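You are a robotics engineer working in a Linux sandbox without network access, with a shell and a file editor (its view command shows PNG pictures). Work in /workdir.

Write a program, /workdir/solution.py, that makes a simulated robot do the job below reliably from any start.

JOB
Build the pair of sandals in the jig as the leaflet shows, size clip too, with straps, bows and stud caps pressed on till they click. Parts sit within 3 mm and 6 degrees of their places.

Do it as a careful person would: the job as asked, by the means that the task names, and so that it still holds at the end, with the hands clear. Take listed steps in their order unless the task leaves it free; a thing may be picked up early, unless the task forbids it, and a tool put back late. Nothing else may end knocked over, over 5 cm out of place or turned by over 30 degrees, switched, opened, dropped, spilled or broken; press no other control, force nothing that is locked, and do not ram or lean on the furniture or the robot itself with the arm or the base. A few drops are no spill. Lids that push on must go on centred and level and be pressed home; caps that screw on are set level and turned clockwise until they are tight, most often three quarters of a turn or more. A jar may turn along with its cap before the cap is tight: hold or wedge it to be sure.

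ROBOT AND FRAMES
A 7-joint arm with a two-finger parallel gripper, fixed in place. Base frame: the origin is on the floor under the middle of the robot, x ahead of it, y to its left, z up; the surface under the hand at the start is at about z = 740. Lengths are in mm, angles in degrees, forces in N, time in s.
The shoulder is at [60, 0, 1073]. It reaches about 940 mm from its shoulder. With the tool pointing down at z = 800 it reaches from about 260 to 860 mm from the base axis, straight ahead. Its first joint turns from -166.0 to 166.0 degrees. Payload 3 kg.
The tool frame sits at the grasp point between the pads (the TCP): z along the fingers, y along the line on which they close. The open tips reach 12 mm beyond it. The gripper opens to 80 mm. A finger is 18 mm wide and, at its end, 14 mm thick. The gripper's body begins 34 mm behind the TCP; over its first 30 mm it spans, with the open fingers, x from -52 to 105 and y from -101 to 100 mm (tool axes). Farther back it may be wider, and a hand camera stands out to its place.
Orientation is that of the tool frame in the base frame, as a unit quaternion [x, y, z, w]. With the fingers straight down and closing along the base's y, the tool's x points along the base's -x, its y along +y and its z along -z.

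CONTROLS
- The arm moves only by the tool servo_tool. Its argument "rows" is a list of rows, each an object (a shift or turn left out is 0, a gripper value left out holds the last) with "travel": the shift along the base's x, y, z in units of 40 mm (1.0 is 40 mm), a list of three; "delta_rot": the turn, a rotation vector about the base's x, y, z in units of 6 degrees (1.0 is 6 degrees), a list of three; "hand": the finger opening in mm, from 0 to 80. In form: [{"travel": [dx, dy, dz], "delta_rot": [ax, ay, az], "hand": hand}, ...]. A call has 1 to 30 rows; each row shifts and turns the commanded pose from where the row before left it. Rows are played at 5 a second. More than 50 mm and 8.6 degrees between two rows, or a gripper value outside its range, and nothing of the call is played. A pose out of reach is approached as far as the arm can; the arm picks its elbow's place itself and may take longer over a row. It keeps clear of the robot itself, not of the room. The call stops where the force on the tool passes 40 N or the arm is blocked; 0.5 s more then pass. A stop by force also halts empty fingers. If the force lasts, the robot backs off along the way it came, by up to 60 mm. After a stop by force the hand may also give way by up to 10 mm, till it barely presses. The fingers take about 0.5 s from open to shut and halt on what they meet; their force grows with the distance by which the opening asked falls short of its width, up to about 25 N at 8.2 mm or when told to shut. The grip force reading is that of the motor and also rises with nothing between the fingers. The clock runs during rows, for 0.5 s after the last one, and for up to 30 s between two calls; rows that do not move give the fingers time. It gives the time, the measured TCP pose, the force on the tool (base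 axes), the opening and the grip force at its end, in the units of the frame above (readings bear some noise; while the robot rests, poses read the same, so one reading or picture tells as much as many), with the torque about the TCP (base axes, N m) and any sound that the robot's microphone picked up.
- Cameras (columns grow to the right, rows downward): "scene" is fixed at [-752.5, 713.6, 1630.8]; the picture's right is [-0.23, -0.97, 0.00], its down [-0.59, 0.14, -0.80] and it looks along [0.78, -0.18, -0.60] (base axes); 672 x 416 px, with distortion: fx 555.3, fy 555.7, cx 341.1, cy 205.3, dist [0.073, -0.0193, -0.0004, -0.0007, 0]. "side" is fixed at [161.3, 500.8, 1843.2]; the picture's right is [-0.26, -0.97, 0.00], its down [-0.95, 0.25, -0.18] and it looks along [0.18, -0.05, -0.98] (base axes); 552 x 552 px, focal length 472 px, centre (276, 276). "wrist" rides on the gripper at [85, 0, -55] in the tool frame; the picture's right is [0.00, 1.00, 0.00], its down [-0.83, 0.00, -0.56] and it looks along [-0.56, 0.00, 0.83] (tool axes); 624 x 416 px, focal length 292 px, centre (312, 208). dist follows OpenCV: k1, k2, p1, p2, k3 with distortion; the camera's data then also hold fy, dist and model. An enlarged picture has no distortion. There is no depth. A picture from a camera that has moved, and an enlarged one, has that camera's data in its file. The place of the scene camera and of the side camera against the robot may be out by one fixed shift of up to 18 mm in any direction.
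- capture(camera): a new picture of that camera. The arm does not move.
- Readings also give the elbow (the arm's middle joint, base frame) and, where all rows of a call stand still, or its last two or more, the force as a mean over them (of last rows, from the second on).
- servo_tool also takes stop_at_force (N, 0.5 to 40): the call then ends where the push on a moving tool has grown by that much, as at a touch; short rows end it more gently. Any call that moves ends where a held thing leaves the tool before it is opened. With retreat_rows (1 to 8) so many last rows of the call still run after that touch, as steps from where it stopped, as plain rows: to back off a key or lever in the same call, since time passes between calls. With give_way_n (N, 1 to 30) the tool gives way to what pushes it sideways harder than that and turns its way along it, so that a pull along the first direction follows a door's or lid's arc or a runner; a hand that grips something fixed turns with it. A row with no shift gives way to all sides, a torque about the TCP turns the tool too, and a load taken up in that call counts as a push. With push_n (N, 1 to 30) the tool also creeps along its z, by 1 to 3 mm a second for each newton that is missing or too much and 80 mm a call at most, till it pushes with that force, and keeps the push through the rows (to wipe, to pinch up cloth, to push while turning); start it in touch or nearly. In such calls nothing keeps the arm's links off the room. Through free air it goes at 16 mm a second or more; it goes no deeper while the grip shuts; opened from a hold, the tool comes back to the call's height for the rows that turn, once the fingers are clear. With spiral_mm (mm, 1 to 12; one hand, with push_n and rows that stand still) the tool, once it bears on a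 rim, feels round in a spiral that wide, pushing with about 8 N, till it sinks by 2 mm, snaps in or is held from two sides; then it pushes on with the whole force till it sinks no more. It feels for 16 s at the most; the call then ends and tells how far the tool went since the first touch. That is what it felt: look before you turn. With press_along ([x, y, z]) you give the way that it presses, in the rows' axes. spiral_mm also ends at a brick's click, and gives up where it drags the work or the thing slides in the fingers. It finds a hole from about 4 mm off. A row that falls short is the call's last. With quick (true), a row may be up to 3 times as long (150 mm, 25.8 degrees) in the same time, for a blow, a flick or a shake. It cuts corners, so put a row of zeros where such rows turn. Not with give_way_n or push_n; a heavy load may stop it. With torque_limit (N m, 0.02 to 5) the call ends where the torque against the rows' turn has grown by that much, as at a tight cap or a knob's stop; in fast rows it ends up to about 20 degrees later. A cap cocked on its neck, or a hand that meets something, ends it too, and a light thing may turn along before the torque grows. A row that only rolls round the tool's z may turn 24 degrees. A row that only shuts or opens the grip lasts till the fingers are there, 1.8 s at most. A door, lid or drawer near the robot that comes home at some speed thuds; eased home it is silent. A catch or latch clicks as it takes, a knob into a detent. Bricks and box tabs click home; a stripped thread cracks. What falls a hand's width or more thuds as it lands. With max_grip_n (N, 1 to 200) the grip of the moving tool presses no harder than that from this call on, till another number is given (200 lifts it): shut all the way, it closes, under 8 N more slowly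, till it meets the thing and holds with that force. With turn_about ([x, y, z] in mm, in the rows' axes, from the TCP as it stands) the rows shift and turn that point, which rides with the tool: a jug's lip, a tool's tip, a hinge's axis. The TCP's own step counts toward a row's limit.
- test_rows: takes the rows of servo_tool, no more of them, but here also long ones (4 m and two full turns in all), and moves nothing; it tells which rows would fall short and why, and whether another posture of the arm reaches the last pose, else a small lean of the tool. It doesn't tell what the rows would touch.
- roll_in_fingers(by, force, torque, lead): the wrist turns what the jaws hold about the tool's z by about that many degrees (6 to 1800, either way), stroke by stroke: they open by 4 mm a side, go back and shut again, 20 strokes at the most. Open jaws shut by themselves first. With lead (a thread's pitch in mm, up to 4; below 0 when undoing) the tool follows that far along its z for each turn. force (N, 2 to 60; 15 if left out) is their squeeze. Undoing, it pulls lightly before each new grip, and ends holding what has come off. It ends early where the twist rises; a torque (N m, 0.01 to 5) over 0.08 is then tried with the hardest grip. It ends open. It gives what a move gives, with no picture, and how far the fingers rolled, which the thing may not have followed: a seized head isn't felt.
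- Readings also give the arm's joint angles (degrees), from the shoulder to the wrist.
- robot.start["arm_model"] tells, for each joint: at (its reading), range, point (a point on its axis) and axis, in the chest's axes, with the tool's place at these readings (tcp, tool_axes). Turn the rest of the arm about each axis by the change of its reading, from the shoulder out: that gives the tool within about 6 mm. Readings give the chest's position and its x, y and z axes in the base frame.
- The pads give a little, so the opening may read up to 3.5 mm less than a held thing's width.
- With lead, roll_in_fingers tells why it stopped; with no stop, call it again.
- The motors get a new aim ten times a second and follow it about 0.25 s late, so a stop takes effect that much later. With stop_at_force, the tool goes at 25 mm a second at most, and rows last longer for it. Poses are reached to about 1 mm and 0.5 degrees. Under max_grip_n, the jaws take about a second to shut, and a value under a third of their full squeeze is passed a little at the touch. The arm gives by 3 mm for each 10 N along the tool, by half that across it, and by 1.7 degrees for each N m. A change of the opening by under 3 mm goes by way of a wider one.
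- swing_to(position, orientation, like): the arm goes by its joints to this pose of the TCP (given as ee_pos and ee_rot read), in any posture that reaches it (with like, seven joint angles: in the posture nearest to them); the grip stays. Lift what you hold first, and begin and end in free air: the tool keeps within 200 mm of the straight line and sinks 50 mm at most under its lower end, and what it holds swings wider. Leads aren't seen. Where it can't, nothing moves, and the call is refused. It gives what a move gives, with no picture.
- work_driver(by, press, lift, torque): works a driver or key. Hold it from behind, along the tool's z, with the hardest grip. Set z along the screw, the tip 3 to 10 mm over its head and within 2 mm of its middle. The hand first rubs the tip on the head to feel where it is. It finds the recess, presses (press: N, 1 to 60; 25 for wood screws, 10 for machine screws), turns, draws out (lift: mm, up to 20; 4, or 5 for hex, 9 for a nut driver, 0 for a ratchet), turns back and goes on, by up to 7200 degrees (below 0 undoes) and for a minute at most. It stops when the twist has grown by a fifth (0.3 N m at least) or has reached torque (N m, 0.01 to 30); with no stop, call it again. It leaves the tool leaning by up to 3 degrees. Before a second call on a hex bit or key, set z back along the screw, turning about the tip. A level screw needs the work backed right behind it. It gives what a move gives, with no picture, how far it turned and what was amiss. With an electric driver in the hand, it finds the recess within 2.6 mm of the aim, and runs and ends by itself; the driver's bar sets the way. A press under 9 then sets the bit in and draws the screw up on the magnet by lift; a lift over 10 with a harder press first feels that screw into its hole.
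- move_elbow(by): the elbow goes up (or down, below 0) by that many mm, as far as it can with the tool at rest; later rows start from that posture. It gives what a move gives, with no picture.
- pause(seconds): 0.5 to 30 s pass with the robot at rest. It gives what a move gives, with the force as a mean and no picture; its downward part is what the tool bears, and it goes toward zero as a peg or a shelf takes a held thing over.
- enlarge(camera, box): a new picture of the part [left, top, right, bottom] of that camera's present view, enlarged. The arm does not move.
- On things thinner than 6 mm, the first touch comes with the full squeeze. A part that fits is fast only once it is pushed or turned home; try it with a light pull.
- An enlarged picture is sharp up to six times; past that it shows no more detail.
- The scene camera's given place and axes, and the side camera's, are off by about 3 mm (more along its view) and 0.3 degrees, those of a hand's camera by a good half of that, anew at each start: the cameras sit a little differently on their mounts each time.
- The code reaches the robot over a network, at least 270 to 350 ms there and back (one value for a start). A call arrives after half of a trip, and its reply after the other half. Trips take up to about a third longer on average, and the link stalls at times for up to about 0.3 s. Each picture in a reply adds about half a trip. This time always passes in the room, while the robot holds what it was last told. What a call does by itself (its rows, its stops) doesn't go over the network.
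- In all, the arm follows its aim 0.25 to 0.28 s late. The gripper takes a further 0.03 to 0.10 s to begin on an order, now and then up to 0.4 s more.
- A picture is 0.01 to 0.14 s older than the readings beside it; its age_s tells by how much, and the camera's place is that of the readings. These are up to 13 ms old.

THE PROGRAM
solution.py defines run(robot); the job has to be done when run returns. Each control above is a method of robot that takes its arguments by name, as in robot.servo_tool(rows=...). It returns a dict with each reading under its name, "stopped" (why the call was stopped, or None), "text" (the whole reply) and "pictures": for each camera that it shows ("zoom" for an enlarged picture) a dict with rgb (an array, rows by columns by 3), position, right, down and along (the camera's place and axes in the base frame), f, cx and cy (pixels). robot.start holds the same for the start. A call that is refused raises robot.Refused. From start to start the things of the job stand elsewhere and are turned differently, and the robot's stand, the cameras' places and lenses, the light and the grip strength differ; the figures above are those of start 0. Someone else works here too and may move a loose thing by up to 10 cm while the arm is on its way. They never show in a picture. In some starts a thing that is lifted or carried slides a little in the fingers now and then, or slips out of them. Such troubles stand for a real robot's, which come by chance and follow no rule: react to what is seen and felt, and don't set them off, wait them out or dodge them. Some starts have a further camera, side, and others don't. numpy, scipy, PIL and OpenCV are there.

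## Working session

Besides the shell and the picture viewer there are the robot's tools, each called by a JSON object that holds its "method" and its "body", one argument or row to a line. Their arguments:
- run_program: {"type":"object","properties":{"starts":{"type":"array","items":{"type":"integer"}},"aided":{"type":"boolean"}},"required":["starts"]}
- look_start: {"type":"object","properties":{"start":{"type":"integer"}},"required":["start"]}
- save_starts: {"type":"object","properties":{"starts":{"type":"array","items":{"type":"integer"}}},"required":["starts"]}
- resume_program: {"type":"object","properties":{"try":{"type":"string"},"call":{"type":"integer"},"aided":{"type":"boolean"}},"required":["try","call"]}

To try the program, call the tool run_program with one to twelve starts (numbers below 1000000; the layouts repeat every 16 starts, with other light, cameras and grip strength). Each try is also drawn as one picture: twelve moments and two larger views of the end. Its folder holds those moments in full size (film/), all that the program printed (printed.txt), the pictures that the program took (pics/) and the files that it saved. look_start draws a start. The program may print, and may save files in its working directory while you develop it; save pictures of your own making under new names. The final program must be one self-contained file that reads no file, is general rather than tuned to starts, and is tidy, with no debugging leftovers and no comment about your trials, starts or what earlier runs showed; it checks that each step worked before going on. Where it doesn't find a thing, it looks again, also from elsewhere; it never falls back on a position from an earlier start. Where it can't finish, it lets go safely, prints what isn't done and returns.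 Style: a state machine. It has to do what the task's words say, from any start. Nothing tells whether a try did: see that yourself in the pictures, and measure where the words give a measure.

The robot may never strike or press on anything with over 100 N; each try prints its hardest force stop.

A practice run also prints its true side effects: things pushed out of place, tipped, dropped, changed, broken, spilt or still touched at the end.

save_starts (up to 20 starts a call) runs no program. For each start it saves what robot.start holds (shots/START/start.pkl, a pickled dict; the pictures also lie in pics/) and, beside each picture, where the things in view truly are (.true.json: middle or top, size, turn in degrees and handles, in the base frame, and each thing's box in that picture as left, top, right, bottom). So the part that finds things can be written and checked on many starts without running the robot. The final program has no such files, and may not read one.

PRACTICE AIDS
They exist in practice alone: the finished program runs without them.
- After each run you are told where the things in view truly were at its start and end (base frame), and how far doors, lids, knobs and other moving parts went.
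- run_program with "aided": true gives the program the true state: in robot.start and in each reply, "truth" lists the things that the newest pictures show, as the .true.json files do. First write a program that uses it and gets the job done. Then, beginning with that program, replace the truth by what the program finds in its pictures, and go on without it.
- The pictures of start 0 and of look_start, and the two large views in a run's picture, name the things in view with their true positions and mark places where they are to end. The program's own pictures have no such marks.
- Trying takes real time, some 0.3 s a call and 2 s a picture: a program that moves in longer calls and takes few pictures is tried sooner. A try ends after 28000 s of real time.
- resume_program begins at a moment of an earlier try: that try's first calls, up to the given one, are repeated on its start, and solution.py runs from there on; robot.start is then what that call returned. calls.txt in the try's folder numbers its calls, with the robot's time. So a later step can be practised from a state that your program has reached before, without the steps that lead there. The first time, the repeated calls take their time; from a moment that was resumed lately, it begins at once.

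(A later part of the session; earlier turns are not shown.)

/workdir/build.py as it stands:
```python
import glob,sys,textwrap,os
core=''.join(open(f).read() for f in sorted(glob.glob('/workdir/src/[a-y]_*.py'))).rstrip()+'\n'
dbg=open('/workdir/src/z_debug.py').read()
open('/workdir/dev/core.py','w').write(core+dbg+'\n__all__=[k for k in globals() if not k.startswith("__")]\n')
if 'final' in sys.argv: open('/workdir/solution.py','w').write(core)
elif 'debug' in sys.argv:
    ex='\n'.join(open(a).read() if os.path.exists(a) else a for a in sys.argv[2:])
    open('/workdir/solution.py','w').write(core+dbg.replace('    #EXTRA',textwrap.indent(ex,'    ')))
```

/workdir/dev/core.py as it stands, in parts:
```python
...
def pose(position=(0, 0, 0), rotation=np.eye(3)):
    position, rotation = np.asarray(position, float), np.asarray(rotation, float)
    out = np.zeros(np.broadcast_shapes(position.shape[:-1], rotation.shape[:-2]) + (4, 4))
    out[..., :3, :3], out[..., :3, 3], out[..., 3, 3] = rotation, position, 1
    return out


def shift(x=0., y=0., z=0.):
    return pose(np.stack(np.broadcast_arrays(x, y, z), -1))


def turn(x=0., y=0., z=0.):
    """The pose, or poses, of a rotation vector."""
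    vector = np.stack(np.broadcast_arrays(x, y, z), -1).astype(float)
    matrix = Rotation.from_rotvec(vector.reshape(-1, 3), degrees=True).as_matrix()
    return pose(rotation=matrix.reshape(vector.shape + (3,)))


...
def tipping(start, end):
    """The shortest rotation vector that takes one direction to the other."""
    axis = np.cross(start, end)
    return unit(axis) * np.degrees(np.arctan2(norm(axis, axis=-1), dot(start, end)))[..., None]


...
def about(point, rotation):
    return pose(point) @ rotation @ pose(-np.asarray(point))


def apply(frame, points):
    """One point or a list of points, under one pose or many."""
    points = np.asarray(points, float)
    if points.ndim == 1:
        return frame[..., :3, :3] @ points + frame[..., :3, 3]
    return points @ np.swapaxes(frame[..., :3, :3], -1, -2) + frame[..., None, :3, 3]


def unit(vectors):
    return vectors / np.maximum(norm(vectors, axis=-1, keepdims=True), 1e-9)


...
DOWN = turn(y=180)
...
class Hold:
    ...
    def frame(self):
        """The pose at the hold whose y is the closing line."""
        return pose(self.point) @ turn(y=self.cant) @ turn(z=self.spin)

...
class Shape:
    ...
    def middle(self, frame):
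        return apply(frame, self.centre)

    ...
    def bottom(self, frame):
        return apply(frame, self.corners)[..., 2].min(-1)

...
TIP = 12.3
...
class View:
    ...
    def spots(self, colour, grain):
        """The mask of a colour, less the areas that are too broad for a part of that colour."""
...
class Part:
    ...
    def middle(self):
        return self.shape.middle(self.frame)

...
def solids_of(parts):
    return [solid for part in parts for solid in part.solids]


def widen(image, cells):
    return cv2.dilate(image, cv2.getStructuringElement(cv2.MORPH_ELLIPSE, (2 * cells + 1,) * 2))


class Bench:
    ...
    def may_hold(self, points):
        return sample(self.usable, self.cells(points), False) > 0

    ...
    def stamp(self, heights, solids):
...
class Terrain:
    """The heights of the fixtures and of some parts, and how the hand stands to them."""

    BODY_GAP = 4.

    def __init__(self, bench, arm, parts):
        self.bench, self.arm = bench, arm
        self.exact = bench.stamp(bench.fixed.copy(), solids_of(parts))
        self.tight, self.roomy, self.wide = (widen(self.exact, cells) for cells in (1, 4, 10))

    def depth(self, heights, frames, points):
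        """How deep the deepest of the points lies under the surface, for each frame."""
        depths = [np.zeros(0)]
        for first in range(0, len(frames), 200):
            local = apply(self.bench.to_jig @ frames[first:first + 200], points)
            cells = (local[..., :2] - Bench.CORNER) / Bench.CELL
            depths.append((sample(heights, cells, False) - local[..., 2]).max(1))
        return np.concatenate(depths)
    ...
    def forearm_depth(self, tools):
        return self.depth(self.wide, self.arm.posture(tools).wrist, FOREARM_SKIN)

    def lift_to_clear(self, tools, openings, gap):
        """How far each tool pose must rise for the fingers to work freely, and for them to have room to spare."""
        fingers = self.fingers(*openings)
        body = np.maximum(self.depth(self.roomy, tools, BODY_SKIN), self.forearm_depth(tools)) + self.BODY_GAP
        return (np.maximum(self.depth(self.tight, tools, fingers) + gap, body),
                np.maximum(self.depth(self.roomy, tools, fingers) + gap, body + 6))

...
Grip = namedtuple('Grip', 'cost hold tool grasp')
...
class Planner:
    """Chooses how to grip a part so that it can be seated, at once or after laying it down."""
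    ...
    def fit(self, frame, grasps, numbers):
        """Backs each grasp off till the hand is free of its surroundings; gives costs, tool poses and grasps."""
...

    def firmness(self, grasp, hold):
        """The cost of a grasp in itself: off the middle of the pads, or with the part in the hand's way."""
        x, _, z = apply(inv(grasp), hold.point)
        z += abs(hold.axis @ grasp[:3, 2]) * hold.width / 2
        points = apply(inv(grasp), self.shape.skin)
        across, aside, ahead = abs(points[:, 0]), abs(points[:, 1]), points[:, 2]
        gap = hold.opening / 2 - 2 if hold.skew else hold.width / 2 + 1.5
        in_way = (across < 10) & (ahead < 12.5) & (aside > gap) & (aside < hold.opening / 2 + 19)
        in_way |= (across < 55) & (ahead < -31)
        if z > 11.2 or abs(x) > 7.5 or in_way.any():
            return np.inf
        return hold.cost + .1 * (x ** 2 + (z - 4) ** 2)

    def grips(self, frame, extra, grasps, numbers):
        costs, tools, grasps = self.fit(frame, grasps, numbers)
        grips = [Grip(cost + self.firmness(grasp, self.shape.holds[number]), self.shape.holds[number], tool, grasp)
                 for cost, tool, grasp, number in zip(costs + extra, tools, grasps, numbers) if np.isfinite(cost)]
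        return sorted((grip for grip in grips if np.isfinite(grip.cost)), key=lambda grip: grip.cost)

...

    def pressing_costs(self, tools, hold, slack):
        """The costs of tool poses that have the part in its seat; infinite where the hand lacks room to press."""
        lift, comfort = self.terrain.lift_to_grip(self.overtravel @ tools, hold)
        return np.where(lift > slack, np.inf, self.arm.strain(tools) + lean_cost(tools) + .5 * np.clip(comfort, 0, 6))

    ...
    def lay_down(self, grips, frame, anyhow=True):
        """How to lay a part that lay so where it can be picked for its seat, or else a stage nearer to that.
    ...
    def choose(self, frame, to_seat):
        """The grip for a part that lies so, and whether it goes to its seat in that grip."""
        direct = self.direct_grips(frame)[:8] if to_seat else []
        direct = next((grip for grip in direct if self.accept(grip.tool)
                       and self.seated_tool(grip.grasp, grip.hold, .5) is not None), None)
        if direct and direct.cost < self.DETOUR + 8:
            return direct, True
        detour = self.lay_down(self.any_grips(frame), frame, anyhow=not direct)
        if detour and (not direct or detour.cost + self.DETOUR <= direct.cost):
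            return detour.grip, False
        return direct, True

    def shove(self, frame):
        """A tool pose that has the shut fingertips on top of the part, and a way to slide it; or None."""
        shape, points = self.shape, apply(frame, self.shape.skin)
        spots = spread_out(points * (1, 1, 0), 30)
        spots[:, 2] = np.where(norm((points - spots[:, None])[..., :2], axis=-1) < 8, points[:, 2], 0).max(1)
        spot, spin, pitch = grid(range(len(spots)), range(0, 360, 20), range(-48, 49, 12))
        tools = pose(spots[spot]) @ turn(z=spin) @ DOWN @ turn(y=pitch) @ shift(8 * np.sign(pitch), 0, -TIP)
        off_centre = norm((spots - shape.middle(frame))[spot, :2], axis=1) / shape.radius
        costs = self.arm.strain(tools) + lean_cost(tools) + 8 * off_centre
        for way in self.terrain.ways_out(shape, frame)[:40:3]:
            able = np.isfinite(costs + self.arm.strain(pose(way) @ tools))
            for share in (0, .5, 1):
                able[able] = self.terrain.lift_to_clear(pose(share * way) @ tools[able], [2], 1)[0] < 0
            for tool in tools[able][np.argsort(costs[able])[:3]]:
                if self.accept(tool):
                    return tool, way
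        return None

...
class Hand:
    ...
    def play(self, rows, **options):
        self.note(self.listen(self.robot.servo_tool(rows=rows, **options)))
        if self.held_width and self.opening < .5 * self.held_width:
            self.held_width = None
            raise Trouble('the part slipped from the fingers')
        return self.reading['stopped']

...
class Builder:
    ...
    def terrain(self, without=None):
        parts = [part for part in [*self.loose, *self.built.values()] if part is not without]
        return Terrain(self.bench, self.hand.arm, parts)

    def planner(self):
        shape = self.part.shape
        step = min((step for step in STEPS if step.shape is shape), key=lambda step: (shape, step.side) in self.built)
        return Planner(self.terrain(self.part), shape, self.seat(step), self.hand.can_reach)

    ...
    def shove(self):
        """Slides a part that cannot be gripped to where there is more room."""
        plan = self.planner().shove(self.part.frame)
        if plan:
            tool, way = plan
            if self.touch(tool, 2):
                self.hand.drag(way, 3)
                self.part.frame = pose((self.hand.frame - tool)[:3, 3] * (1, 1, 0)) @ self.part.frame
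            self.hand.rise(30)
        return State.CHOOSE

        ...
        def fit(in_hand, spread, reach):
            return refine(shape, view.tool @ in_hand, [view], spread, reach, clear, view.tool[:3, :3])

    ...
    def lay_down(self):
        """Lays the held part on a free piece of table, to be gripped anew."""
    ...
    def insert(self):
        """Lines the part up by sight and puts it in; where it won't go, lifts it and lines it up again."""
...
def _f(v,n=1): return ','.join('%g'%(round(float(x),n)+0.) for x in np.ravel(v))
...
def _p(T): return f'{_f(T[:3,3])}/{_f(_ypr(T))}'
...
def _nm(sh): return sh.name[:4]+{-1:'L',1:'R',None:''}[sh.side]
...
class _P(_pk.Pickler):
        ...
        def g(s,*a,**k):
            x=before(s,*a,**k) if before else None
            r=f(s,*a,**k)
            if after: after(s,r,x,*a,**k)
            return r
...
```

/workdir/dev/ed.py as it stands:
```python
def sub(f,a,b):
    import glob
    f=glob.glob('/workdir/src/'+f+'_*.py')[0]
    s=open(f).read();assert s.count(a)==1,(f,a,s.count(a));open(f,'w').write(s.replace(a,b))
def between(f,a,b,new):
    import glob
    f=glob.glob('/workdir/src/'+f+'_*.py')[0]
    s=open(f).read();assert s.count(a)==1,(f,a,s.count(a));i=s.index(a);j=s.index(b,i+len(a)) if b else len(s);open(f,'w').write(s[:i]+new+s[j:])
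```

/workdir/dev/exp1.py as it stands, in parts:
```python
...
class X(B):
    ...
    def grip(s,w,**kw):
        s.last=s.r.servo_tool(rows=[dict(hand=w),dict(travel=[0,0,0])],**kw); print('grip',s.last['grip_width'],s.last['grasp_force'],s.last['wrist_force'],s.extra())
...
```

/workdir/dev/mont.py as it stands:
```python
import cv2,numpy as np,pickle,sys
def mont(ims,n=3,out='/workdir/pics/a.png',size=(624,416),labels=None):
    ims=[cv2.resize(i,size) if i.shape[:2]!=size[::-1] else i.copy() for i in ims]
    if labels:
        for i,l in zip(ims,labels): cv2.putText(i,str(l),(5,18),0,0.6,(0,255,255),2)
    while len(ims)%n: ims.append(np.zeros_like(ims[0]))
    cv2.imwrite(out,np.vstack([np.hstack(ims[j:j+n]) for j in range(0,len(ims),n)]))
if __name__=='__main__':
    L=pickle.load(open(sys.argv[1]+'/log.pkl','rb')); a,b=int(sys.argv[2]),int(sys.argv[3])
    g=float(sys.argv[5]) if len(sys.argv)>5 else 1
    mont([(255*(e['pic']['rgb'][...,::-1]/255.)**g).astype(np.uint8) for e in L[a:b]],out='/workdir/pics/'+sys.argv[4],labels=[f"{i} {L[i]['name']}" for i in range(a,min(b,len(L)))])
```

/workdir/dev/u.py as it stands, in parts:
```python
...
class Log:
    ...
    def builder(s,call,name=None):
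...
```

```bash
cd /workdir && cat src/a_shapes.py
```

```text
"""Builds the pair of sandals in the jig, in the leaflet's order.

The hand camera finds the jig, is calibrated on it and then finds the parts by
fitting their outlines. Each part is gripped in a way that suits both where it
lies and where it goes (or is laid down and gripped anew), measured in the
fingers, pressed home under a force guard and checked by ear and by eye.

Lengths are in mm, angles in degrees, forces in N. Poses are 4 x 4 matrices.
"""
from collections import namedtuple
from dataclasses import dataclass
from enum import Enum, auto
from functools import cached_property
from typing import NamedTuple

import cv2
import numpy as np
from numpy.linalg import inv, norm
from scipy import ndimage
from scipy.spatial import ConvexHull
from scipy.spatial.transform import Rotation

# ---------------------------------------------------------------- poses

UP = np.array([0., 0., 1.])
LEFT, RIGHT = -1, 1


def pose(position=(0, 0, 0), rotation=np.eye(3)):
    position, rotation = np.asarray(position, float), np.asarray(rotation, float)
    out = np.zeros(np.broadcast_shapes(position.shape[:-1], rotation.shape[:-2]) + (4, 4))
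    out[..., :3, :3], out[..., :3, 3], out[..., 3, 3] = rotation, position, 1
    return out


def shift(x=0., y=0., z=0.):
    return pose(np.stack(np.broadcast_arrays(x, y, z), -1))


def turn(x=0., y=0., z=0.):
    """The pose, or poses, of a rotation vector."""
    vector = np.stack(np.broadcast_arrays(x, y, z), -1).astype(float)
    matrix = Rotation.from_rotvec(vector.reshape(-1, 3), degrees=True).as_matrix()
    return pose(rotation=matrix.reshape(vector.shape + (3,)))


def turn_between(start, end):
    """The rotation vector, in base axes, that takes one pose to the other."""
    return Rotation.from_matrix(end[..., :3, :3] @ np.swapaxes(start[..., :3, :3], -1, -2)).as_rotvec(degrees=True)


def tipping(start, end):
    """The shortest rotation vector that takes one direction to the other."""
    axis = np.cross(start, end)
    return unit(axis) * np.degrees(np.arctan2(norm(axis, axis=-1), dot(start, end)))[..., None]


def tilt(frame):
    """The angle between a pose's z and straight up."""
    return np.degrees(np.arccos(np.clip(frame[..., 2, 2], -1, 1)))


def about(point, rotation):
    return pose(point) @ rotation @ pose(-np.asarray(point))


def apply(frame, points):
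    """One point or a list of points, under one pose or many."""
    points = np.asarray(points, float)
    if points.ndim == 1:
        return frame[..., :3, :3] @ points + frame[..., :3, 3]
    return points @ np.swapaxes(frame[..., :3, :3], -1, -2) + frame[..., None, :3, 3]


def unit(vectors):
    return vectors / np.maximum(norm(vectors, axis=-1, keepdims=True), 1e-9)


def dot(a, b):
    return (a * b).sum(-1)


def wrap(angle, low=-180.):
    return (angle - low) % 360 + low


def grid(*axes):
    """All combinations of the given values, one flat array for each axis."""
    return [g.ravel() for g in np.meshgrid(*axes, indexing='ij')]


def spread_out(points, count):
    """So many of the points, as far from each other as can be."""
    gap = norm(points - points.mean(0), axis=1)
    chosen = []
    for _ in range(min(count, len(points))):
        chosen.append(points[gap.argmax()])
        gap = np.minimum(gap if len(chosen) > 1 else np.inf, norm(points - chosen[-1], axis=1))
    return np.array(chosen)


DOWN = turn(y=180)

# ---------------------------------------------------------------- shapes
# A shape is a union of convex solids, each given by its corners. Its origin is at
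# its foot as built in, with x across the sandal and y toward the toe.

SOLE_ROWS = np.array([  # y, least x, greatest x of the left sole
    (-79.9, -2.8, 2.8), (-79.2, -5.8, 5.8), (-77.8, -9.5, 9.5), (-75.7, -13.3, 13.3), (-73, -16.5, 16.5),
    (-70, -19, 19), (-66, -21.4, 21.4), (-61, -23.3, 23.3), (-56, -24.4, 24.4), (-45, -25.1, 25.1),
    (-32, -25.3, 25), (-21, -25.2, 24.7), (-12, -25.6, 24.7), (-5, -26.8, 25), (4, -28.2, 26.2),
    (14, -29.1, 28), (23, -29.4, 29.6), (30, -29.1, 29.8), (37, -27.9, 29.8), (44, -26, 29.6),
    (51, -22.7, 28.8), (57, -18.8, 27.6), (62, -14.5, 25.8), (66, -10.4, 23.5), (69.5, -6.1, 20.6),
    (72, -2.1, 17.6), (73.7, 1.9, 14.3), (74.5, 4.8, 11.5)])
SLOTS = {'toe': (22.8, 32.5), 'instep': (18.5, -4.5), 'heel': (18., -42.5)}
PIN_Y = 57.5
JIG_HALF, JIG_TOP = 98.05, 15.
POCKET = {side: shift(48 * side, 2.5, 12) for side in (LEFT, RIGHT)}
BAND = 3.


def box(x0, x1, y0, y1, z0, z1):
    return np.column_stack(grid((x0, x1), (y0, y1), (z0, z1))).astype(float)


def circle(radius, x=0., y=0., corners=20):
    angle = np.arange(corners) * 2 * np.pi / corners
    return np.c_[x + radius * np.cos(angle), y + radius * np.sin(angle)]


def oblong(half_x, half_y, x=0., y=0.):
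    return np.array([(-1, -1), (1, -1), (1, 1), (-1, 1)]) * (half_x, half_y) + (x, y)


def prism(polygon, *levels, axis=2):
    return np.vstack([np.insert(np.asarray(polygon, float), axis, level, axis=1) for level in levels])


def lathe(profile, y=0.):
    return np.vstack([prism(circle(radius, 0, y), z) for radius, z in profile])


def mirrored(solids, by=(-1, 1, 1)):
    return solids + [solid * by for solid in solids]


def ribbon(path, low, high, axis):
    """A band along a flat path, one solid for each stretch."""
    path = np.array(path, float)
    side = unit(np.diff(path, axis=0))[:, ::-1] * (1, -1) * BAND / 2
    following = np.r_[side[1:], side[-1:]]
    return [prism([a - n, a + n, b - n, b + n, b - m, b + m], low, high, axis=axis)
            for a, b, n, m in zip(path, path[1:], side, following)]


def tab(x):
    return np.r_[prism(oblong(1.5, 5, x), 1.8, 14), prism(oblong(.63, 3.8, x), 0)]


def skin(solids, spacing):
    """Points all over the surface of the solids, their corners among them."""
    points = [np.vstack(solids)]
    for solid in solids:
        for a, b, c in solid[ConvexHull(solid).simplices]:
            s, t = grid(*(np.linspace(0, 1, int(2 * norm(end - a) / spacing) + 2) for end in (b, c)))
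            points.append((a + np.outer(s, b - a) + np.outer(t, c - a))[s + t <= 1])
    points = np.vstack(points)
    return points[np.unique(np.round(points / spacing), axis=0, return_index=True)[1]]


def sole_outline(side, rows=SOLE_ROWS):
    """Counter-clockwise outline of a sole, or of a stretch of it."""
    outline = np.r_[rows[:, [2, 0]], rows[::-1, [1, 0]]]
    return outline if side == LEFT else outline[::-1] * (-1, 1)


@dataclass(frozen=True)
class Hold:
    """Where the pads may pinch a shape."""
    spin: float  # 90 to close along the shape's x, 0 along its y
    point: tuple
    width: float
    cost: float = 0.
    seats: bool = True  # whether it is firm enough to press the part home
    skew: float = 0.  # how far askew they may come onto a thin wall, which then swings round between them
    cant: float = 0.  # a further turn of the closing line, about the shape's y
    gap: float = 1.3  # how far the fingertips stay off what is under them
    leeway: float = 7.  # by how much a thing under the shape may be wider than it, as drawn, and fit between the fingers

    @property
    def opening(self):
        return self.width + 10 + self.skew / 2

    @cached_property
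    def frame(self):
        """The pose at the hold whose y is the closing line."""
        return pose(self.point) @ turn(y=self.cant) @ turn(z=self.spin)

    @property
    def axis(self):
        return self.frame[:3, 1]


class Rest(NamedTuple):
    """A way for a shape to lie on the table."""
    x: float = 0.  # its turn from upright about its x
    y: float = 0.
    basin: float = 0.  # from how far askew it falls into this way when it is let go


class Shape:
    """The model of one kind of thing: its look, its ways to rest and its places to be held."""

    def __init__(self, name, colour, solids, pits=(), rims=(), brinks=(), socket=False, holds=(), rests=(Rest(),),
                 spins=(0,), side=None, shoulders=0., perches=()):
        self.name, self.colour, self.solids, self.holds, self.side = name, colour, solids, holds, side
        self.shoulders = shoulders  # how far apart the fingertips are to press on it from above
        self.perches = perches  # the headings in which it can lie on a rail of the racks
        about_x, about_y, self.basins = np.transpose(rests)
        self.rests = turn(about_x, about_y)
        self.twins = turn(z=np.array(spins))
        self.corners = np.vstack(solids)
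        self.centre = (self.corners.min(0) + self.corners.max(0)) / 2
        self.radius = norm(self.corners - self.centre, axis=1).max()
        self.small = self.radius < 25
        inner = np.vstack([s + np.clip(.6 * (s.mean(0) - s), -1.5, 1.5) for s in solids])
        self.probes = [(colour, spread_out(inner, 36))]
        if pits:
            self.probes.append(('pit', np.repeat([pit.mean(0) for pit in pits], 4, axis=0)))
        self.creases = self.creases_of([] if rims else solids)
        self.rims = self.rims_of([prism(circle(2.8)[::-1], 0)] if socket else pits or rims)
        self.rim_colour, self.rim_face = colour if rims else 'pit', -UP if socket else UP
        self.brinks = self.rims_of(brinks)
        self.skin = skin(solids, max(3., self.radius / 12))

    @cached_property
    def planes(self):
        return [np.unique(ConvexHull(solid).equations.round(6), axis=0) for solid in self.solids]

    @cached_property
    def fine_skin(self):
        """Points close together, just under the surface."""
        return skin([solid + .06 * (solid.mean(0) - solid) for solid in self.solids], self.radius / 9)

    @staticmethod
    def creases_of(solids):
        """Both ends and both face normals of each edge."""
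        creases = [np.zeros((0, 4, 3))]
        for solid in solids:
            hull = ConvexHull(solid)
            normal = hull.equations[:, :3]
            for k in range(3):
                other = hull.neighbors[:, k]
                real = (other > np.arange(len(other))) & (dot(normal, normal[other]) < .99999)
                ends = solid[np.delete(hull.simplices, k, axis=1)]
                creases.append(np.concatenate([ends, normal[:, None], normal[other, None]], 1)[real])
        return np.concatenate(creases)

    @staticmethod
    def rims_of(loops):
        """Both ends and the outward direction of each edge of flat loops that have the face on their left."""
        rims = [np.zeros((0, 3, 3))]
        for loop in loops:
            end = np.roll(loop, -1, axis=0)
            rims.append(np.stack([loop, end, np.cross(unit(end - loop), UP)], 1))
        return np.concatenate(rims)

    def middle(self, frame):
        return apply(frame, self.centre)

    def centroid(self, frame):
        return apply(frame, self.skin.mean(0))

    def bottom(self, frame):
        return apply(frame, self.corners)[..., 2].min(-1)

    def placed(self, frame):
        return [apply(frame, solid) for solid in self.solids]

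    def stage(self, frame):
        """The number of the way to rest that a pose is most like. The later ones take more regripping."""
        ups = (self.rests[:, None] @ self.twins)[..., 2, :3]
        return dot(ups, frame[..., None, None, 2, :3]).max(-1).argmax(-1)

    def twin_nearest(self, frame, other):
        """Of the poses that look like this one, the one that is turned most like the other."""
        twins = frame @ self.twins
        return twins[norm(turn_between(twins, other), axis=1).argmin()]

    def apart(self, frame, other):
        """Distance and angle between two poses of the shape."""
        if len(self.twins) > 2:
            angle = norm(tipping(frame[:3, 2], other[:3, 2]))
        else:
            angle = norm(turn_between(self.twin_nearest(frame, other), other))
        return norm(self.middle(frame) - self.middle(other)), angle


def make_sole(name, colour, thickness, side):
    cuts = [0, 10, 11, 12, 13, 14, 15, 16, len(SOLE_ROWS) - 1]
    solids = [prism(sole_outline(side, SOLE_ROWS[a:b + 1]), 0, thickness) for a, b in zip(cuts, cuts[1:])]
    stations = ((.3, -20, 50, 0, True), (0, -40, 50.2, 6, True), (-.2, 24, 59, 6, False), (.6, 4, 56.8, 9, False),
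                (0, -58, 49.7, 12, False), (-.9, 44, 58, 12, False))
    holds = [Hold(90, (x * side, y, min(np.ceil(thickness) - 1.5, 8)), width, cost, seats, gap=.6, leeway=-3)
             for x, y, width, cost, seats in stations]
    pits = []
    if name == 'outsole':
        solids += [lathe([(2.5, thickness), (2.5, 22.7), (1.7, 23.5)], y) for y in (-PIN_Y, PIN_Y)]
        holds += [Hold(0, (0, y, 17), 5, 16, False) for y in (-PIN_Y, PIN_Y)]
    else:
        pits = [oblong(2, 5.5, sign * x, y) for x, y in SLOTS.values() for sign in (-1, 1)]
        pits += [circle(2.9, 0, y, 12) for y in (-PIN_Y, PIN_Y)]
    return Shape(name, colour, solids, [prism(pit[::-1], thickness) for pit in pits],
                 brinks=[prism(sole_outline(side), thickness)], holds=holds, side=side, perches=(0,))


def make_arch(name, path, width, boss, stud_top, waist, shoulders, capsized):
    top = path[-1][1]
    solids = mirrored([tab(path[0][0])] + ribbon(path, -width / 2, width / 2, axis=1))
    solids.append(lathe([(boss, top), (boss, stud_top - 4.1)]))
    solids.append(lathe([(2.5, stud_top - 4.1), (2.5, stud_top - .8), (1.7, stud_top)]))
    across = 2 * max(x for x, _ in path) + BAND
    holds = [Hold(90, (0, 0, waist), across), Hold(0, (0, 0, top), width, 1)]
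    holds += [Hold(0, (sign * path[-4][0], 0, path[-4][1]), width, 6) for sign in (-1, 1)]
    holds += [Hold(90, (sign * path[0][0], 0, 9), BAND, 14, False, 20) for sign in (-1, 1)]
    x, z = max(path, key=sum)
    holds += [Hold(90, (sign * x, 0, z), BAND + 1.5, 20, False, 20, cant=-45 * sign) for sign in (-1, 1)]
    holds += [Hold(90, (0, 0, top + 2.4), 8, 24, False, 14, cant=90)]
    rests = [Rest(), Rest(x=88, basin=42), Rest(y=capsized)]
    return Shape(name, 'black', solids, holds=holds, rests=rests, spins=(0, 180), shoulders=shoulders,
                 perches=(75, 90, 105))


def make_heel_strap():
    leg = ribbon([(18, 14), (18, 16.9), (21, 24.9), (22.5, 33), (22.5, 39)], -7, 7, axis=1)
    band = ribbon([(22.5, 7), (22.5, -23.4), (21.1, -28.8), (16.5, -33.8), (10.7, -36), (0, -36)], 39, 50.8, axis=2)
    holds = [Hold(90, (0, -1, 43), 48), Hold(90, (0, -14, 45), 48, 3)]
    holds += [Hold(90, (x, -1, 43), BAND, 8, False, 30) for x in (-22.5, 22.5)]
    holds += [Hold(0, (x, 0, 25), 14, 14, False) for x in (-21, 21)]
    holds += [Hold(90, (x, y, 45), 11.8, 20, False, cant=90) for x, y in ((-22.5, -18), (22.5, -18), (0, -36))]
    holds += [Hold(0, (0, -36, 45), BAND, 24, False, 20)]
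    rests = [Rest(x=49.06, basin=56), Rest(x=180, basin=42), Rest(x=-90, basin=42), Rest(y=81.5), Rest(y=-81.5)]
    return Shape('heel strap', 'black', mirrored([tab(18)] + leg + band), holds=holds, rests=rests, shoulders=34)


def make_bow():
    outer = np.array([(4, 3.7), (14.2, 7.5), (15.3, 7.05), (15.8, 6)])
    inner = np.array([(4, 2.9), (14.2, 6.7), (15, 6)])
    wing = np.vstack(mirrored([prism(outer, 1.1, 7.9), prism(inner, .3, 8.7)], (1, -1, 1)))
    knot = lathe([(5.84, 0), (5.84, 9.34), (5.42, 10.32), (4.44, 10.74)])
    holds = [Hold(90, (0, 0, 5.5), 31.6), Hold(0, (0, 0, 5.5), 11.7, 4)]
    holds += [Hold(spin, (0, 0, 5.5), width, 8, False) for spin, width in ((65, 33.7), (115, 33.7), (45, 31.6), (135, 31.6))]
    holds += [Hold(90, (x, 0, z), width, 14, False, 20, cant=90) for x, z, width in ((0, 5.4, 10.8), (-15, 4.5, 8.4), (15, 4.5, 8.4))]
    return Shape('bow', 'magenta', mirrored([wing]) + [knot], socket=True, holds=holds,
                 rests=[Rest(x, basin=28) for x in (0, 90, 180)], spins=(0, 180))


def make_cap():
    dome = lathe([(7, 0), (7, 8.2), (6, 9.25), (4.5, 10.4), (2.3, 11.3)])
    holds = [Hold(90, (0, 0, 5.5), 14), Hold(90, (0, 0, 5.6), 11.3, 14, False, 20, cant=90)]
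    return Shape('stud cap', 'gold', [dome], socket=True, holds=holds,
                 rests=[Rest(x, basin=28) for x in (0, 90, 180)], spins=range(0, 360, 20))


def make_clip():
    leg = np.r_[box(-6, 6, 2.08, 5.5, 1.2, 10.4), box(-6, 6, 2.88, 5.5, 0, 0)]
    back = np.r_[box(-6, 6, -5.5, 5.5, 10.4, 13.4), box(-5.3, 5.3, -4.8, 4.8, 14.1, 14.1)]
    holds = [Hold(0, (0, 0, 8), 11), Hold(90, (0, 0, 8), 12, 2)]
    holds += [Hold(spin, (0, 0, 8), 16, 8, False) for spin in (47, 133)]
    holds += [Hold(90, (0, 0, 7), 14.1, 14, False, 20, cant=90)]
    return Shape('size clip', 'gold', mirrored([leg], (1, -1, 1)) + [back], holds=holds,
                 rests=[Rest(x, y, 28) for x, y in ((0, 0), (90, 0), (0, 90), (180, 0))], spins=(0, 180))


def make_jig():
    rims = [prism(oblong(JIG_HALF, JIG_HALF), JIG_TOP)]
    for side, pocket in POCKET.items():
        outline = sole_outline(side)
        outward = unit(np.roll(outline, -1, 0) - np.roll(outline, 1, 0))[:, ::-1] * (1, -1)
        rims.append(prism((outline + .8 * outward + pocket[:2, 3])[::-1], JIG_TOP))
    return Shape('jig', 'teal', [prism(oblong(JIG_HALF, JIG_HALF), 0, JIG_TOP)], rims=rims)


JIG = make_jig()
OUTSOLE, MIDSOLE, FOOTBED = ({side: make_sole(*kind, side) for side in (LEFT, RIGHT)}
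                             for kind in (('outsole', 'white', 6.4), ('midsole', 'cork', 12), ('footbed', 'rose', 5)))
TOE_STRAP = make_arch('toe strap', [(22.8, 14), (22.8, 17.9), (25.28, 22.3), (25.1, 26.4), (23, 30.2), (19.1, 33.4),
                                    (13.7, 35.85), (7.14, 37.4), (0, 37.9)], 16, 7, 44.3, 24, 37, 152)
INSTEP_STRAP = make_arch('instep strap', [(18.5, 14), (18.5, 17.8), (21.15, 25.1), (21.1, 31.1), (20.25, 35.6),
                                          (18, 40.5), (15.35, 43.6), (11.66, 46.65), (5.95, 49.1), (0, 49.8)],
                         14, 6, 56.2, 28, 22, 142)
HEEL_STRAP, BOW, CAP, CLIP = make_heel_strap(), make_bow(), make_cap(), make_clip()

Step = namedtuple('Step', 'shape side host seat depth clicks')
Step.__doc__ = 'A part, the part that takes it, its seat in that part and how deep it goes in.'


def leaflet_steps():
    def pair(make):
        return [make(side) for side in (LEFT, RIGHT)]

    def strap(shape, slot):
        return pair(lambda s: Step(shape, s, FOOTBED[s], shift(0, SLOTS[slot][1], -9), 14, True))

    return (pair(lambda s: Step(OUTSOLE[s], s, JIG, POCKET[s], 3, False))
            + pair(lambda s: Step(MIDSOLE[s], s, OUTSOLE[s], shift(z=7), 16.5, False))
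            + pair(lambda s: Step(FOOTBED[s], s, MIDSOLE[s], shift(z=12), 4.5, False))
            + strap(TOE_STRAP, 'toe') + strap(INSTEP_STRAP, 'instep') + strap(HEEL_STRAP, 'heel')
            + pair(lambda s: Step(BOW, s, TOE_STRAP, shift(z=40.2), 4.2, True))
            + pair(lambda s: Step(CAP, s, INSTEP_STRAP, shift(z=52.2), 4.2, True))
            + [Step(CLIP, LEFT, HEEL_STRAP, shift(0, -36, 40.4), 10.4, False)])


STEPS = leaflet_steps()
FAMILIES = [list(OUTSOLE.values()), list(MIDSOLE.values()), list(FOOTBED.values()),
            [TOE_STRAP, INSTEP_STRAP, HEEL_STRAP], [BOW], [CAP, CLIP]]


def family_of(shape):
    """The shapes that this one may be mistaken for."""
    return next(family for family in FAMILIES if shape in family)


TIP = 12.3


def finger_solids(opening):
    """Both fingers in the tool frame."""
    pad = np.r_[box(-9, 9, 0, 14.5, -6, 10), box(-8, 8, 0, 13, TIP, TIP)]
    shank = np.r_[box(-9.5, 9.5, 6, 16, -6, -6), box(-11, 11, 4, 27, -36, -36)]
    return mirrored([pad + (0, opening / 2, 0), shank + (0, opening / 2, 0)], (1, -1, 1))


HAND_SOLIDS = [np.r_[box(-20, 20, -101, 101, -34, -34), box(-32, 32, -103, 103, -95, -95)],
               box(-52, -31, -25, 25, -100, -46), box(70, 105, -16, 16, -78, -42), box(25, 90, -14, 14, -100, -70),
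               box(-45, 45, -103, 103, -150, -95), box(-55, 55, -55, 55, -265, -150)]
FOREARM_SOLIDS = [prism(circle(58), -130, 130, axis=1), prism(circle(65), -260, 0, axis=0)]  # x runs to the wrist
```

```bash
cd /workdir && for d in runs/0{1,2,3}*_start*; do if [ -f $d/out.txt ] && grep -q "slipped" $d/out.txt; then n=$(grep -c "slipped" $d/out.txt); m=$(grep -c "DROP at" $d/out.txt); if [ $n -gt $m ]; then echo "$d slips $n drops $m: $(grep -E 'slipped|DROP at' $d/out.txt | sed 's/the part slipped from the fingers//; s/!! //' | tr '\n' ' ') :: $(grep -E 'Not done|built' $d/out.txt | cut -c1-50)"; fi; fi; done; cat dev/mv.py; cat dev/l.sh; cat dev/s.sh
```

```text
runs/015_start15 slips 2 drops 0: lay_down: it slipped from the fingers carry: it slipped from the fingers  :: !! Not done: right bow, left stud cap, right stud 
runs/017_start23 slips 1 drops 0: lay_down: it slipped from the fingers  :: !! Not done: left size clip
runs/020_start29 slips 1 drops 0: carry:   :: !! Not done: right outsole, left midsole, right mi
runs/028_start48 slips 3 drops 2: DROP at row 3 carry:  DROP at row 2 carry:  carry:   :: !! Not done: left midsole, right midsole, left foo
runs/029_start49 slips 2 drops 1: DROP at row 3 carry:  carry:   :: !! Not done: right midsole, right footbed, left to
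runs/031_start49 slips 5 drops 4: carry:  DROP at row 3 carry:  DROP at row 0 carry:  DROP at row 7 carry:  DROP at row 5 carry:   :: !! Not done: right heel strap, left bow, right bow
runs/032_start57 slips 2 drops 0: pick:  lay_down:   :: !! Not done: right heel strap, left bow, right bow
runs/032_start59 slips 2 drops 0: carry:  carry:   :: !! Both sandals are built.
runs/033_start57 slips 5 drops 4: DROP at row 3 carry:  DROP at row 9 lay_down:  lay_down:  DROP at row 1 carry:  DROP at row 6 carry:   :: !! Both sandals are built.
runs/035_start65 slips 8 drops 4: DROP at row 6 carry:  carry:  lay_down:  DROP at row 1 carry:  carry:  DROP at row 8 carry:  carry:  DROP at row 15 carry:   :: !! Not done: right bow, left stud cap, right stud 
runs/035_start68 slips 3 drops 2: DROP at row 26 carry:  carry:  DROP at row 16 carry:   :: !! Not done: right heel strap, left bow, right bow
from u import *
L=Log(sys.argv[1]); a,b=map(int,sys.argv[2:4]); J=inv(L.jig)
for e in L.E:
    if e['kind']=='move' and a<=e['call']<=b:
        r=e['read']; k=e['rows']; tot=np.sum([x.get('travel',[0,0,0]) for x in k['rows']],0)*40
        print('c%d'%e['call'],len(k['rows']),_f(J[:3,:3]@tot),{a:b for a,b in k.items() if a not in('rows','press_along')},'->',_f(apply(J,r['ee_pos'])),'F',_f(J[:3,:3]@r['wrist_force']),'w',r['grip_width'],r.get('heard') or '','STOP'*bool(r['stopped']),'M',_f(J[:3,:3]@r['ft_torque'],2),'t',r['clock'])
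#!/bin/bash
# l.sh run n : log after the last drop
f=/workdir/runs/$1/out.txt; k=$(grep -n "DROP at\|slipped" $f | tail -1 | cut -d: -f1); echo "== $1 drops $(grep -c slipped $f)"
tail -n +$k $f | grep -v "\] \(PICK\|CARRY\|INSERT\|RECOVER\)$" | sed 's/ LOCATE .* | / LOC /' | head -${2:-24} | cut -c1-${W:-120}
#!/bin/bash
# summary of anomalies
for r in "$@"; do echo "== $r"; awk '/^\[c/{c=$1$2} /LOCATE/{w=$4" "$5} /!!|press False|stops so far|pop|thud|leant|Traceback|Error|^end|passed its limit/{print c,w":",$0}' /workdir/runs/$r/out.txt | cut -c1-${W:-150} | head -${N:-14}; done
```

```bash
cd /workdir && cat dev/t_x.py; cat dev/t_plan.py; cat dev/t_re.py | head -30; cat dev/ed.py; ls runs | grep -E "^03[2-5]" | tr '\n' ' '
```

```text
"""share of random resting poses near the leaflet from which there is no first grip"""
from u import *
names=sys.argv[1].split(','); N=int(sys.argv[2])
for r in sys.argv[3:]:
    L=Log(r); done=set()
    for e in L.states:
        if e['name']!='PICK': continue
        b=L.builder(e['call'],'PICK'); sh=b.part.shape
        if sh.name[:4].strip() not in names or b.step.shape is not sh or sh in done: continue
        rng=np.random.default_rng(1); done.add(sh); P=b.planner(); o=[]; t=time.time(); used={}
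        dist=cv2.distanceTransform((b.bench.leaflet==0).astype(np.uint8),cv2.DIST_L2,5)*2
        for k in range(N):
            s=k%len(sh.rests)
            while 1:
                T=b.bench.jig@shift(rng.uniform(-380,380),rng.uniform(-220,240))@turn(z=rng.uniform(0,360))@sh.rests[s]; T=shift(z=b.bench.table-sh.bottom(T))@T
                if P.terrain.depth(P.terrain.exact,T[None],sh.skin)[0]<1 and b.bench.may_hold(sh.middle(T)): break
            G=P.any_grips(T); w=P.best_way(P.ways_to_lay(G[:6]),lambda s:0)
            if not w: o.append('%d(%s|%d)g%d%s'%(s,_f(apply(b.bench.to_jig,sh.middle(T))[:2],0),sample(dist,b.bench.cells(sh.middle(T))),len(G),'' if P.shove(T) else 'NOSHOVE'))
            else: n=sh.holds.index(w.grip.hold); used[n]=used.get(n,0)+1
        print(r,_nm(sh),len(o),'of',N,dict(sorted(used.items())),' '.join(o),'%.0fs'%(time.time()-t),flush=True)
from u import *
import multiprocessing as mp
cv2.setNumThreads(1)
def load(d):
    B,P,start=pickle.load(open(f'/tmp/sv_{d}.pkl','rb'));b=Builder.__new__(Builder);b.bench=bench=Bench(B['jig']);bench.__dict__.update(B);b.built={};b.hand=type("H",(),dict(arm=Arm(start)))
    b.loose=[Part(_SH[k],T) for k,T in P]
    for p in b.loose:
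        if p.shape.radius<25:
            t=min(start['truth'],key=lambda t:norm(t['centre']-p.middle));m=p.middle
            if p.shape is not BOW: p.shape=CLIP if 'clip' in t['name'] and norm(t['centre']-m)<8 else CAP
            p.frame=shift(*m[:2],bench.table)@turn(z=t['yaw'])
    return b
def go(d):
    b=load(d);o=[]
    for st in STEPS:
        c=[p for p in b.loose if p.shape is st.shape]
        if not c: o.append('missing');continue
        p=c[0];t=time.time();P=Planner(b.terrain(p),st.shape,b.seat(st),lambda T:True);g,dr=P.choose(p.frame,True)
        if not g or not dr or g.cost>10: o.append(f"{_nm(st.shape)}({_f(apply(b.bench.to_jig,p.middle)[:2],0)}) "+(f"c{g.cost:.0f} w{g.hold.width:.0f} l{norm(tipping(-UP,g.tool[:3,2])):.0f}{'' if dr else ' VIA'}" if g else 'NONE')+(' %.0fs'%(time.time()-t) if time.time()-t>2 else ''))
        b.loose.remove(p);b.built[st.shape,st.side]=Part(st.shape,b.seat(st))
    print(d,' | '.join(o),flush=True)
if __name__=='__main__':
    mp.Pool(2).map(go,sys.argv[1:] or [f[8:-4] for f in sorted(glob.glob('/tmp/sv_*.pkl'))],1)
from u import *
import multiprocessing as mp, core
cv2.setNumThreads(1)
# t_re.py RUN:surveycall ... replays first survey, that survey, the locate after it and plans
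def mock(L,b,e):
    class H:
        arm=L.arm; n=e['view']-1; frame=np.eye(4)
        def look(s,*a): s.n+=1; return L.view(s.n)
        def can_reach(s,T): return True
        def viewpoints(s,p,r,c,*a): return [np.eye(4)]*c
        def __getattr__(s,n): return lambda *a,**k:np.eye(4)
    b.hand=H(); return b
def job(a):
    r,c=a.split(':'); L=Log(r); o=[a]
    e=[e for e in L.states if e['name']=='SURVEY'][0]; b0=mock(L,L.builder(e['call'],'SURVEY'),e); t=time.time(); b0.survey(); o+=['%.0fs'%(time.time()-t),len(b0.loose),len(b0.bench.racks)]
    b=L.builder(int(c),'SURVEY'); mock(L,b,b.e); b.bench=b0.bench; b.survey(); J=b.bench.to_jig
    o.append('\n  '+' '.join(f'{_nm(p.shape)}({_f(apply(J,p.middle),0)})'+(f't{norm(tipping(UP,p.frame[:3,2])):.0f}' if p.frame[2,2]<.98 else '') for p in b.loose))
    e=[e for e in L.states if e['call']>int(c) and e['name']=='LOCATE'][0]; old=L.builder(e['call'],'LOCATE').part
    b.part=p=min(b.loose,key=lambda p:norm(p.middle-old.middle)); b.hand.n=e['view']-1; s=b.locate()
    P=b.planner(); t=time.time(); G=P.any_grips(p.frame)
    o+=['\n  ',s.name,_nm(p.shape),_p(J@p.frame),'any',len(G),G and f'{G[0].cost:.0f} {G[0].hold.point}','direct',len(P.direct_grips(p.frame)),'lay %.0f'%P.lay_down(G[::len(G)//50+1])[0],'%.0fs'%(time.time()-t)]
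    t=time.time(); sh=P.shove(p.frame); o+=['shove',sh and (_f(apply(J,sh[0][:3,3]),0),_f(J[:3,:3]@sh[0][:3,2]),_f(J[:3,:3]@sh[1],0)),'%.0fs'%(time.time()-t)]
    print(*o,flush=True)
    pickle.dump((b.bench.__dict__,[(_SH.index(q.shape),q.frame) for q in [p]+[q for q in b.loose if q is not p]+list(b.built.values())],L.start),open(f"/tmp/re_{r}.pkl","wb")); im=hmap(P.terrain)
    for q in b.bench.cells(apply(p.frame,p.shape.skin)).astype(int): im[-1-q[1],q[0]]=255
    if sh:
        q=b.bench.cells(np.array([sh[0][:3,3],sh[0][:3,3]+sh[1]])).astype(int); q[:,1]=len(im)-1-q[:,1]; cv2.arrowedLine(im,tuple(q[0].tolist()),tuple(q[1].tolist()),(0,0,255),2)
    return im[90:400,100:600]
if __name__=='__main__':
    D=sys.argv[1:]; mont(mp.Pool(2).map(job,D,1),2,size=(875,542),labels=D)
def sub(f,a,b):
    import glob
    f=glob.glob('/workdir/src/'+f+'_*.py')[0]
    s=open(f).read();assert s.count(a)==1,(f,a,s.count(a));open(f,'w').write(s.replace(a,b))
def between(f,a,b,new):
    import glob
    f=glob.glob('/workdir/src/'+f+'_*.py')[0]
    s=open(f).read();assert s.count(a)==1,(f,a,s.count(a));i=s.index(a);j=s.index(b,i+len(a)) if b else len(s);open(f,'w').write(s[:i]+new+s[j:])
032_start56 032_start57 032_start58 032_start59 032_start60 032_start61 032_start62 032_start63 033_start56 033_start57 033_start58 033_start60 033_start62 033_start63 034_start60 035_start64 035_start65 035_start66 035_start67 035_start68 035_start69 
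```

```bash
cd /workdir && cat > /tmp/e1.py <<'EOF'
import sys; sys.path.insert(0,'dev')
from ed import *
sub('c','''    BODY_GAP = 4.

    def __init__(self, bench, arm, parts):
        self.bench, self.arm = bench, arm
        self.exact = bench.stamp(bench.fixed.copy(), solids_of(parts))
        self.tight, self.roomy, self.wide = (widen(self.exact, cells) for cells in (1, 4, 10))
''','''    def __init__(self, bench, arm, parts, cramped=False):
        self.bench, self.arm, self.parts = bench, arm, parts
        self.exact = bench.stamp(bench.fixed.copy(), solids_of(parts))
        self.body_gap, *margins = (1, 0, 1, 6) if cramped else (4, 1, 4, 10)
        self.tight, self.roomy, self.wide = (widen(self.exact, cells) for cells in margins)

    def cramped(self):
        """The same with the least margins, for a part that cannot be reached otherwise."""
        return Terrain(self.bench, self.arm, self.parts, cramped=True)
''')
sub('c','self.forearm_depth(tools)) + self.BODY_GAP','self.forearm_depth(tools)) + self.body_gap')
sub('c','def firmness(self, grasp, hold):','def firmness(self, grasp, hold, askew):')
sub('c','if hold.skew else hold.width / 2 + 1.5','if askew or hold.skew else hold.width / 2 + 1.5')
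between('c','    def grips(self, frame, extra, grasps, numbers):','    def pressing_costs','''    def grips(self, frame, extra, grasps, numbers, askew=False):
        costs, tools, grasps = self.fit(frame, grasps, numbers)
        holds = [self.shape.holds[number] for number in numbers]
        grips = [Grip(cost + self.firmness(grasp, hold, askew), hold, tool, grasp)
                 for cost, tool, grasp, hold in zip(costs + extra, tools, grasps, holds) if np.isfinite(cost)]
        return sorted((grip for grip in grips if np.isfinite(grip.cost)), key=lambda grip: grip.cost)

    def direct_grips(self, frame):
        return self.grips(frame, *self.seating)

    def any_grips(self, frame):
        """Grips that lift the part at all; askew only if there are hardly any others."""
        grips = self.grips(frame, 0, self.grasps, self.numbers)
        for number, hold in enumerate(self.shape.holds if len(grips) < 8 else []):
            own, up = self.numbers == number, frame[2, :3]
            listing = tipping(hold.axis, unit(hold.axis - up * (up @ hold.axis)))
            skew = max(hold.skew, min(40, 180 / len(self.shape.twins)) * self.shape.small)
            swings = [unit(listing) * angle for angle in np.unique(np.minimum(norm(listing), (6, 12, 18)))]
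            swings += [up * angle for angle in np.arange(-skew, skew + 1, 5 if self.shape.small else 10)]
            for swing in (swing for swing in swings if norm(swing) > 1):
                askew = about(hold.point, turn(*swing))
                found = self.grips(frame, norm(swing) / 4, askew @ self.grasps[own], self.numbers[own], askew=True)
                grips += [grip._replace(grasp=inv(askew) @ grip.grasp) for grip in found]
        return sorted(grips, key=lambda grip: grip.cost)

''')
sub('c','''        detour = self.lay_down(self.any_grips(frame), frame, anyhow=not direct)
''','''        detour = self.lay_down(self.any_grips(frame), frame, anyhow=not direct)
        if not (direct or detour):
            detour = self.lay_down(self.cramped().any_grips(frame), frame)
''')
sub('c','''    @cached_property
    def seating(self):''','''    def cramped(self):
        return Planner(self.terrain.cramped(), self.shape, self.seat, self.accept)

    @cached_property
    def seating(self):''')
sub('e','''        plan = self.planner().shove(self.part.frame)
''','''        planner = self.planner()
        plan = planner.shove(self.part.frame) or planner.cramped().shove(self.part.frame)
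''')
sub('c','range(len(spots)), range(0, 360, 20), range(-48, 49, 12))','range(len(spots)), range(0, 360, 15), range(-48, 49, 12))')
sub('c','tools = pose(spots[spot]) @ turn(z=spin) @ DOWN @ turn(y=pitch) @ shift(8 * np.sign(pitch), 0, -TIP)','''tools = pose(spots[spot], self.terrain.bench.jig[:3, :3]) @ turn(z=spin) @ DOWN
        tools = tools @ turn(y=pitch) @ shift(8 * np.sign(pitch), 0, -TIP)''')
EOF
python3 /tmp/e1.py && python3 build.py && cd dev && cat > t_ti.py <<'EOF'
from u import *
for a in sys.argv[1:]:
    r,c=a.split(':'); L=Log(r); b=L.builder(int(c),'PICK'); p=b.part; J=b.bench.to_jig
    for P in (b.planner(),b.planner().cramped()):
        t=time.time(); G=P.any_grips(p.frame); t=time.time()-t; sh=P.shove(p.frame); g=G and G[0]
        print(a,_nm(p.shape),_p(J@p.frame),'any',len(G),'%.0fs'%t,G and (round(g.cost),p.shape.holds.index(g.hold),'z',_f((J@g.tool)[:3,2]),'y',_f((J@g.tool)[:3,1])),'shove',sh and (_f(apply(J,sh[0][:3,3]),0),_f(J[:3,:3]@sh[0][:3,2]),_f(J[:3,:3]@sh[1],0)))
EOF
python3 t_ti.py 033_start56:697 035_start65:1108 035_start67:747 035_start69:1019
```

```text
033_start56:697 bow 0.4,47.7,25.7/-89.6,0.1,179.8 any 0 5s [] shove ('1,56,40', '0,-0.4,-0.9', '0,48,0')
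033_start56:697 bow 0.4,47.7,25.7/-89.6,0.1,179.8 any 45 5s (8, 0, 'z', '-0.1,0,-1', 'y', '0,-1,0') shove ('2,42,39', '0,-0.2,-1', '0,48,0')
035_start65:1108 bow -35.4,-29.7,36.1/38.5,0,0 any 0 4s [] shove None
035_start65:1108 bow -35.4,-29.7,36.1/38.5,0,0 any 40 4s (12, 0, 'z', '0,0,-1', 'y', '-0.7,-0.7,0') shove ('-19,-26,57', '0,0,-1', '21,12,0')
035_start67:747 bow -13,-89.5,15.1/160,0,0 any 0 4s [] shove None
035_start67:747 bow -13,-89.5,15.1/160,0,0 any 6 4s (17, 0, 'z', '0,0.2,-1', 'y', '-1,0,0') shove ('-15,-91,40', '-0.2,0,-1', '0,-48,0')
035_start69:1019 size 17.3,-6.3,20.2/-147.4,89.9,37.1 any 0 2s [] shove None
035_start69:1019 size 17.3,-6.3,20.2/-147.4,89.9,37.1 any 0 2s [] shove None
```

```bash
cd /workdir/dev && cat > t_hz.py <<'EOF'
from u import *
import multiprocessing as mp
cv2.setNumThreads(1)
def job(r):
    L=Log(r); e=[e for e in L.states if e['name']=='PICK'][-1]; b=L.builder(e['call'],'PICK'); sh=b.part.shape
    rng=np.random.default_rng(1); P=b.planner(); C=P.cramped(); o=[r+' '+sh.name+' base '+_f(apply(b.bench.to_jig,b.hand.arm.shoulder),0)]
    for y in range(210,-241,-30):
        row='%4d '%y
        for x in range(-240,241,30):
            T=b.bench.jig@shift(x,y)@turn(z=rng.uniform(0,360))@sh.rests[rng.integers(len(sh.rests))]; T=shift(z=P.terrain.depth(P.terrain.exact,T[None],sh.skin)[0])@T
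            if not b.bench.may_hold(sh.middle(T)): row+=' '; continue
            if sh.bottom(T)>b.bench.table+40: row+='#'; continue
            row+='.' if P.any_grips(T) else 'c' if C.any_grips(T) else 's' if C.shove(T) else 'X'
        o.append(row)
    return o
if __name__=='__main__':
    for rows in zip(*mp.Pool(2).map(job,sys.argv[1:],1)): print(' | '.join(r.ljust(22) for r in rows))
EOF
time python3 t_hz.py 032_start56 032_start58 032_start60 032_start61 032_start62 032_start63
```

```text
Still running in the background as job /tmp/bash_jobs.1000/24ef3835baed (pid 10326).
```

```bash
cat /tmp/bash_jobs.1000/24ef3835baed/stdout /tmp/bash_jobs.1000/24ef3835baed/stderr
```

```text
032_start56 size clip base -88,-598,334 | 032_start58 size clip base 163,-598,333 | 032_start60 size clip base -37,-597,333 | 032_start61 size clip base 13,-549,333 | 032_start62 size clip base 263,-498,333 | 032_start63 size clip base 13,-598,333
 210 ....c.c. ...   .  |  210               ... |  210 ................. |  210 ...s........c.... |  210 ..............c.. |  210 ..            s..
 180 ................. |  180 s . .cccc........ |  180 ................. |  180 ................. |  180 ................. |  180 .......cc........
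 150 ................. |  150 ................. |  150 ................. |  150 ................. |  150 ................. |  150 .................
 120 ................. |  120 ................. |  120 ................. |  120 ................. |  120 ................. |  120 ................s
  90 ................c |   90 ................. |   90 ................. |   90 ................. |   90 ............c.... |   90 .................
  60 ........c........ |   60 ........c........ |   60 ........c........ |   60 ........c...c#... |   60 ........c........ |   60 ........c........
  30 ......##c##...#.. |   30 ......##c##...... |   30 ......##c##...#.. |   30 ....c.##c##...... |   30 ......##c##..#... |   30 ......##c##...#..
   0 ...s..##s##..s... |    0 ......##s##...... |    0 ..c...##s##...... |    0 ..cs..##s##...... |    0 ..c...##s##.sc... |    0 ...sc.##c##......
 -30 ..c...##s#s...... |  -30 ......##s#s.s.... |  -30 ......##s#s.ss... |  -30 ......##s#s...... |  -30 .......#s#s...... |  -30 ......##c#s..sc..
 -60 ......##c##...... |  -60 ......s#c##...... |  -60 ......s#c##...... |  -60 ......##s##...... |  -60 ......s#c##...... |  -60 ......X#s##......
 -90 ......cscs....... |  -90 .......cccc...... |  -90 ......cscs....... |  -90 .......scsc...... |  -90 ........csc...... |  -90 .......ccs.......
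-120 ......sccc....... | -120 ......c..cc...... | -120 ......scccc...... | -120 ......ccccc...... | -120 .........cc...... | -120 ......cc.cc......
-150 ................. | -150 ................. | -150 ................. | -150 ................. | -150 ................. | -150 .................
-180 ................. | -180 ................. | -180 ................. | -180 ................. | -180 ................. | -180 .................
-210 ................. | -210 ................. | -210 ................. | -210 ................. | -210 ................. | -210 .................
-240 ................. | -240 ................. | -240 ................. | -240 ................. | -240 ................. | -240 .................

real	10m27.537s
user	16m20.248s
sys	3m12.598s
```

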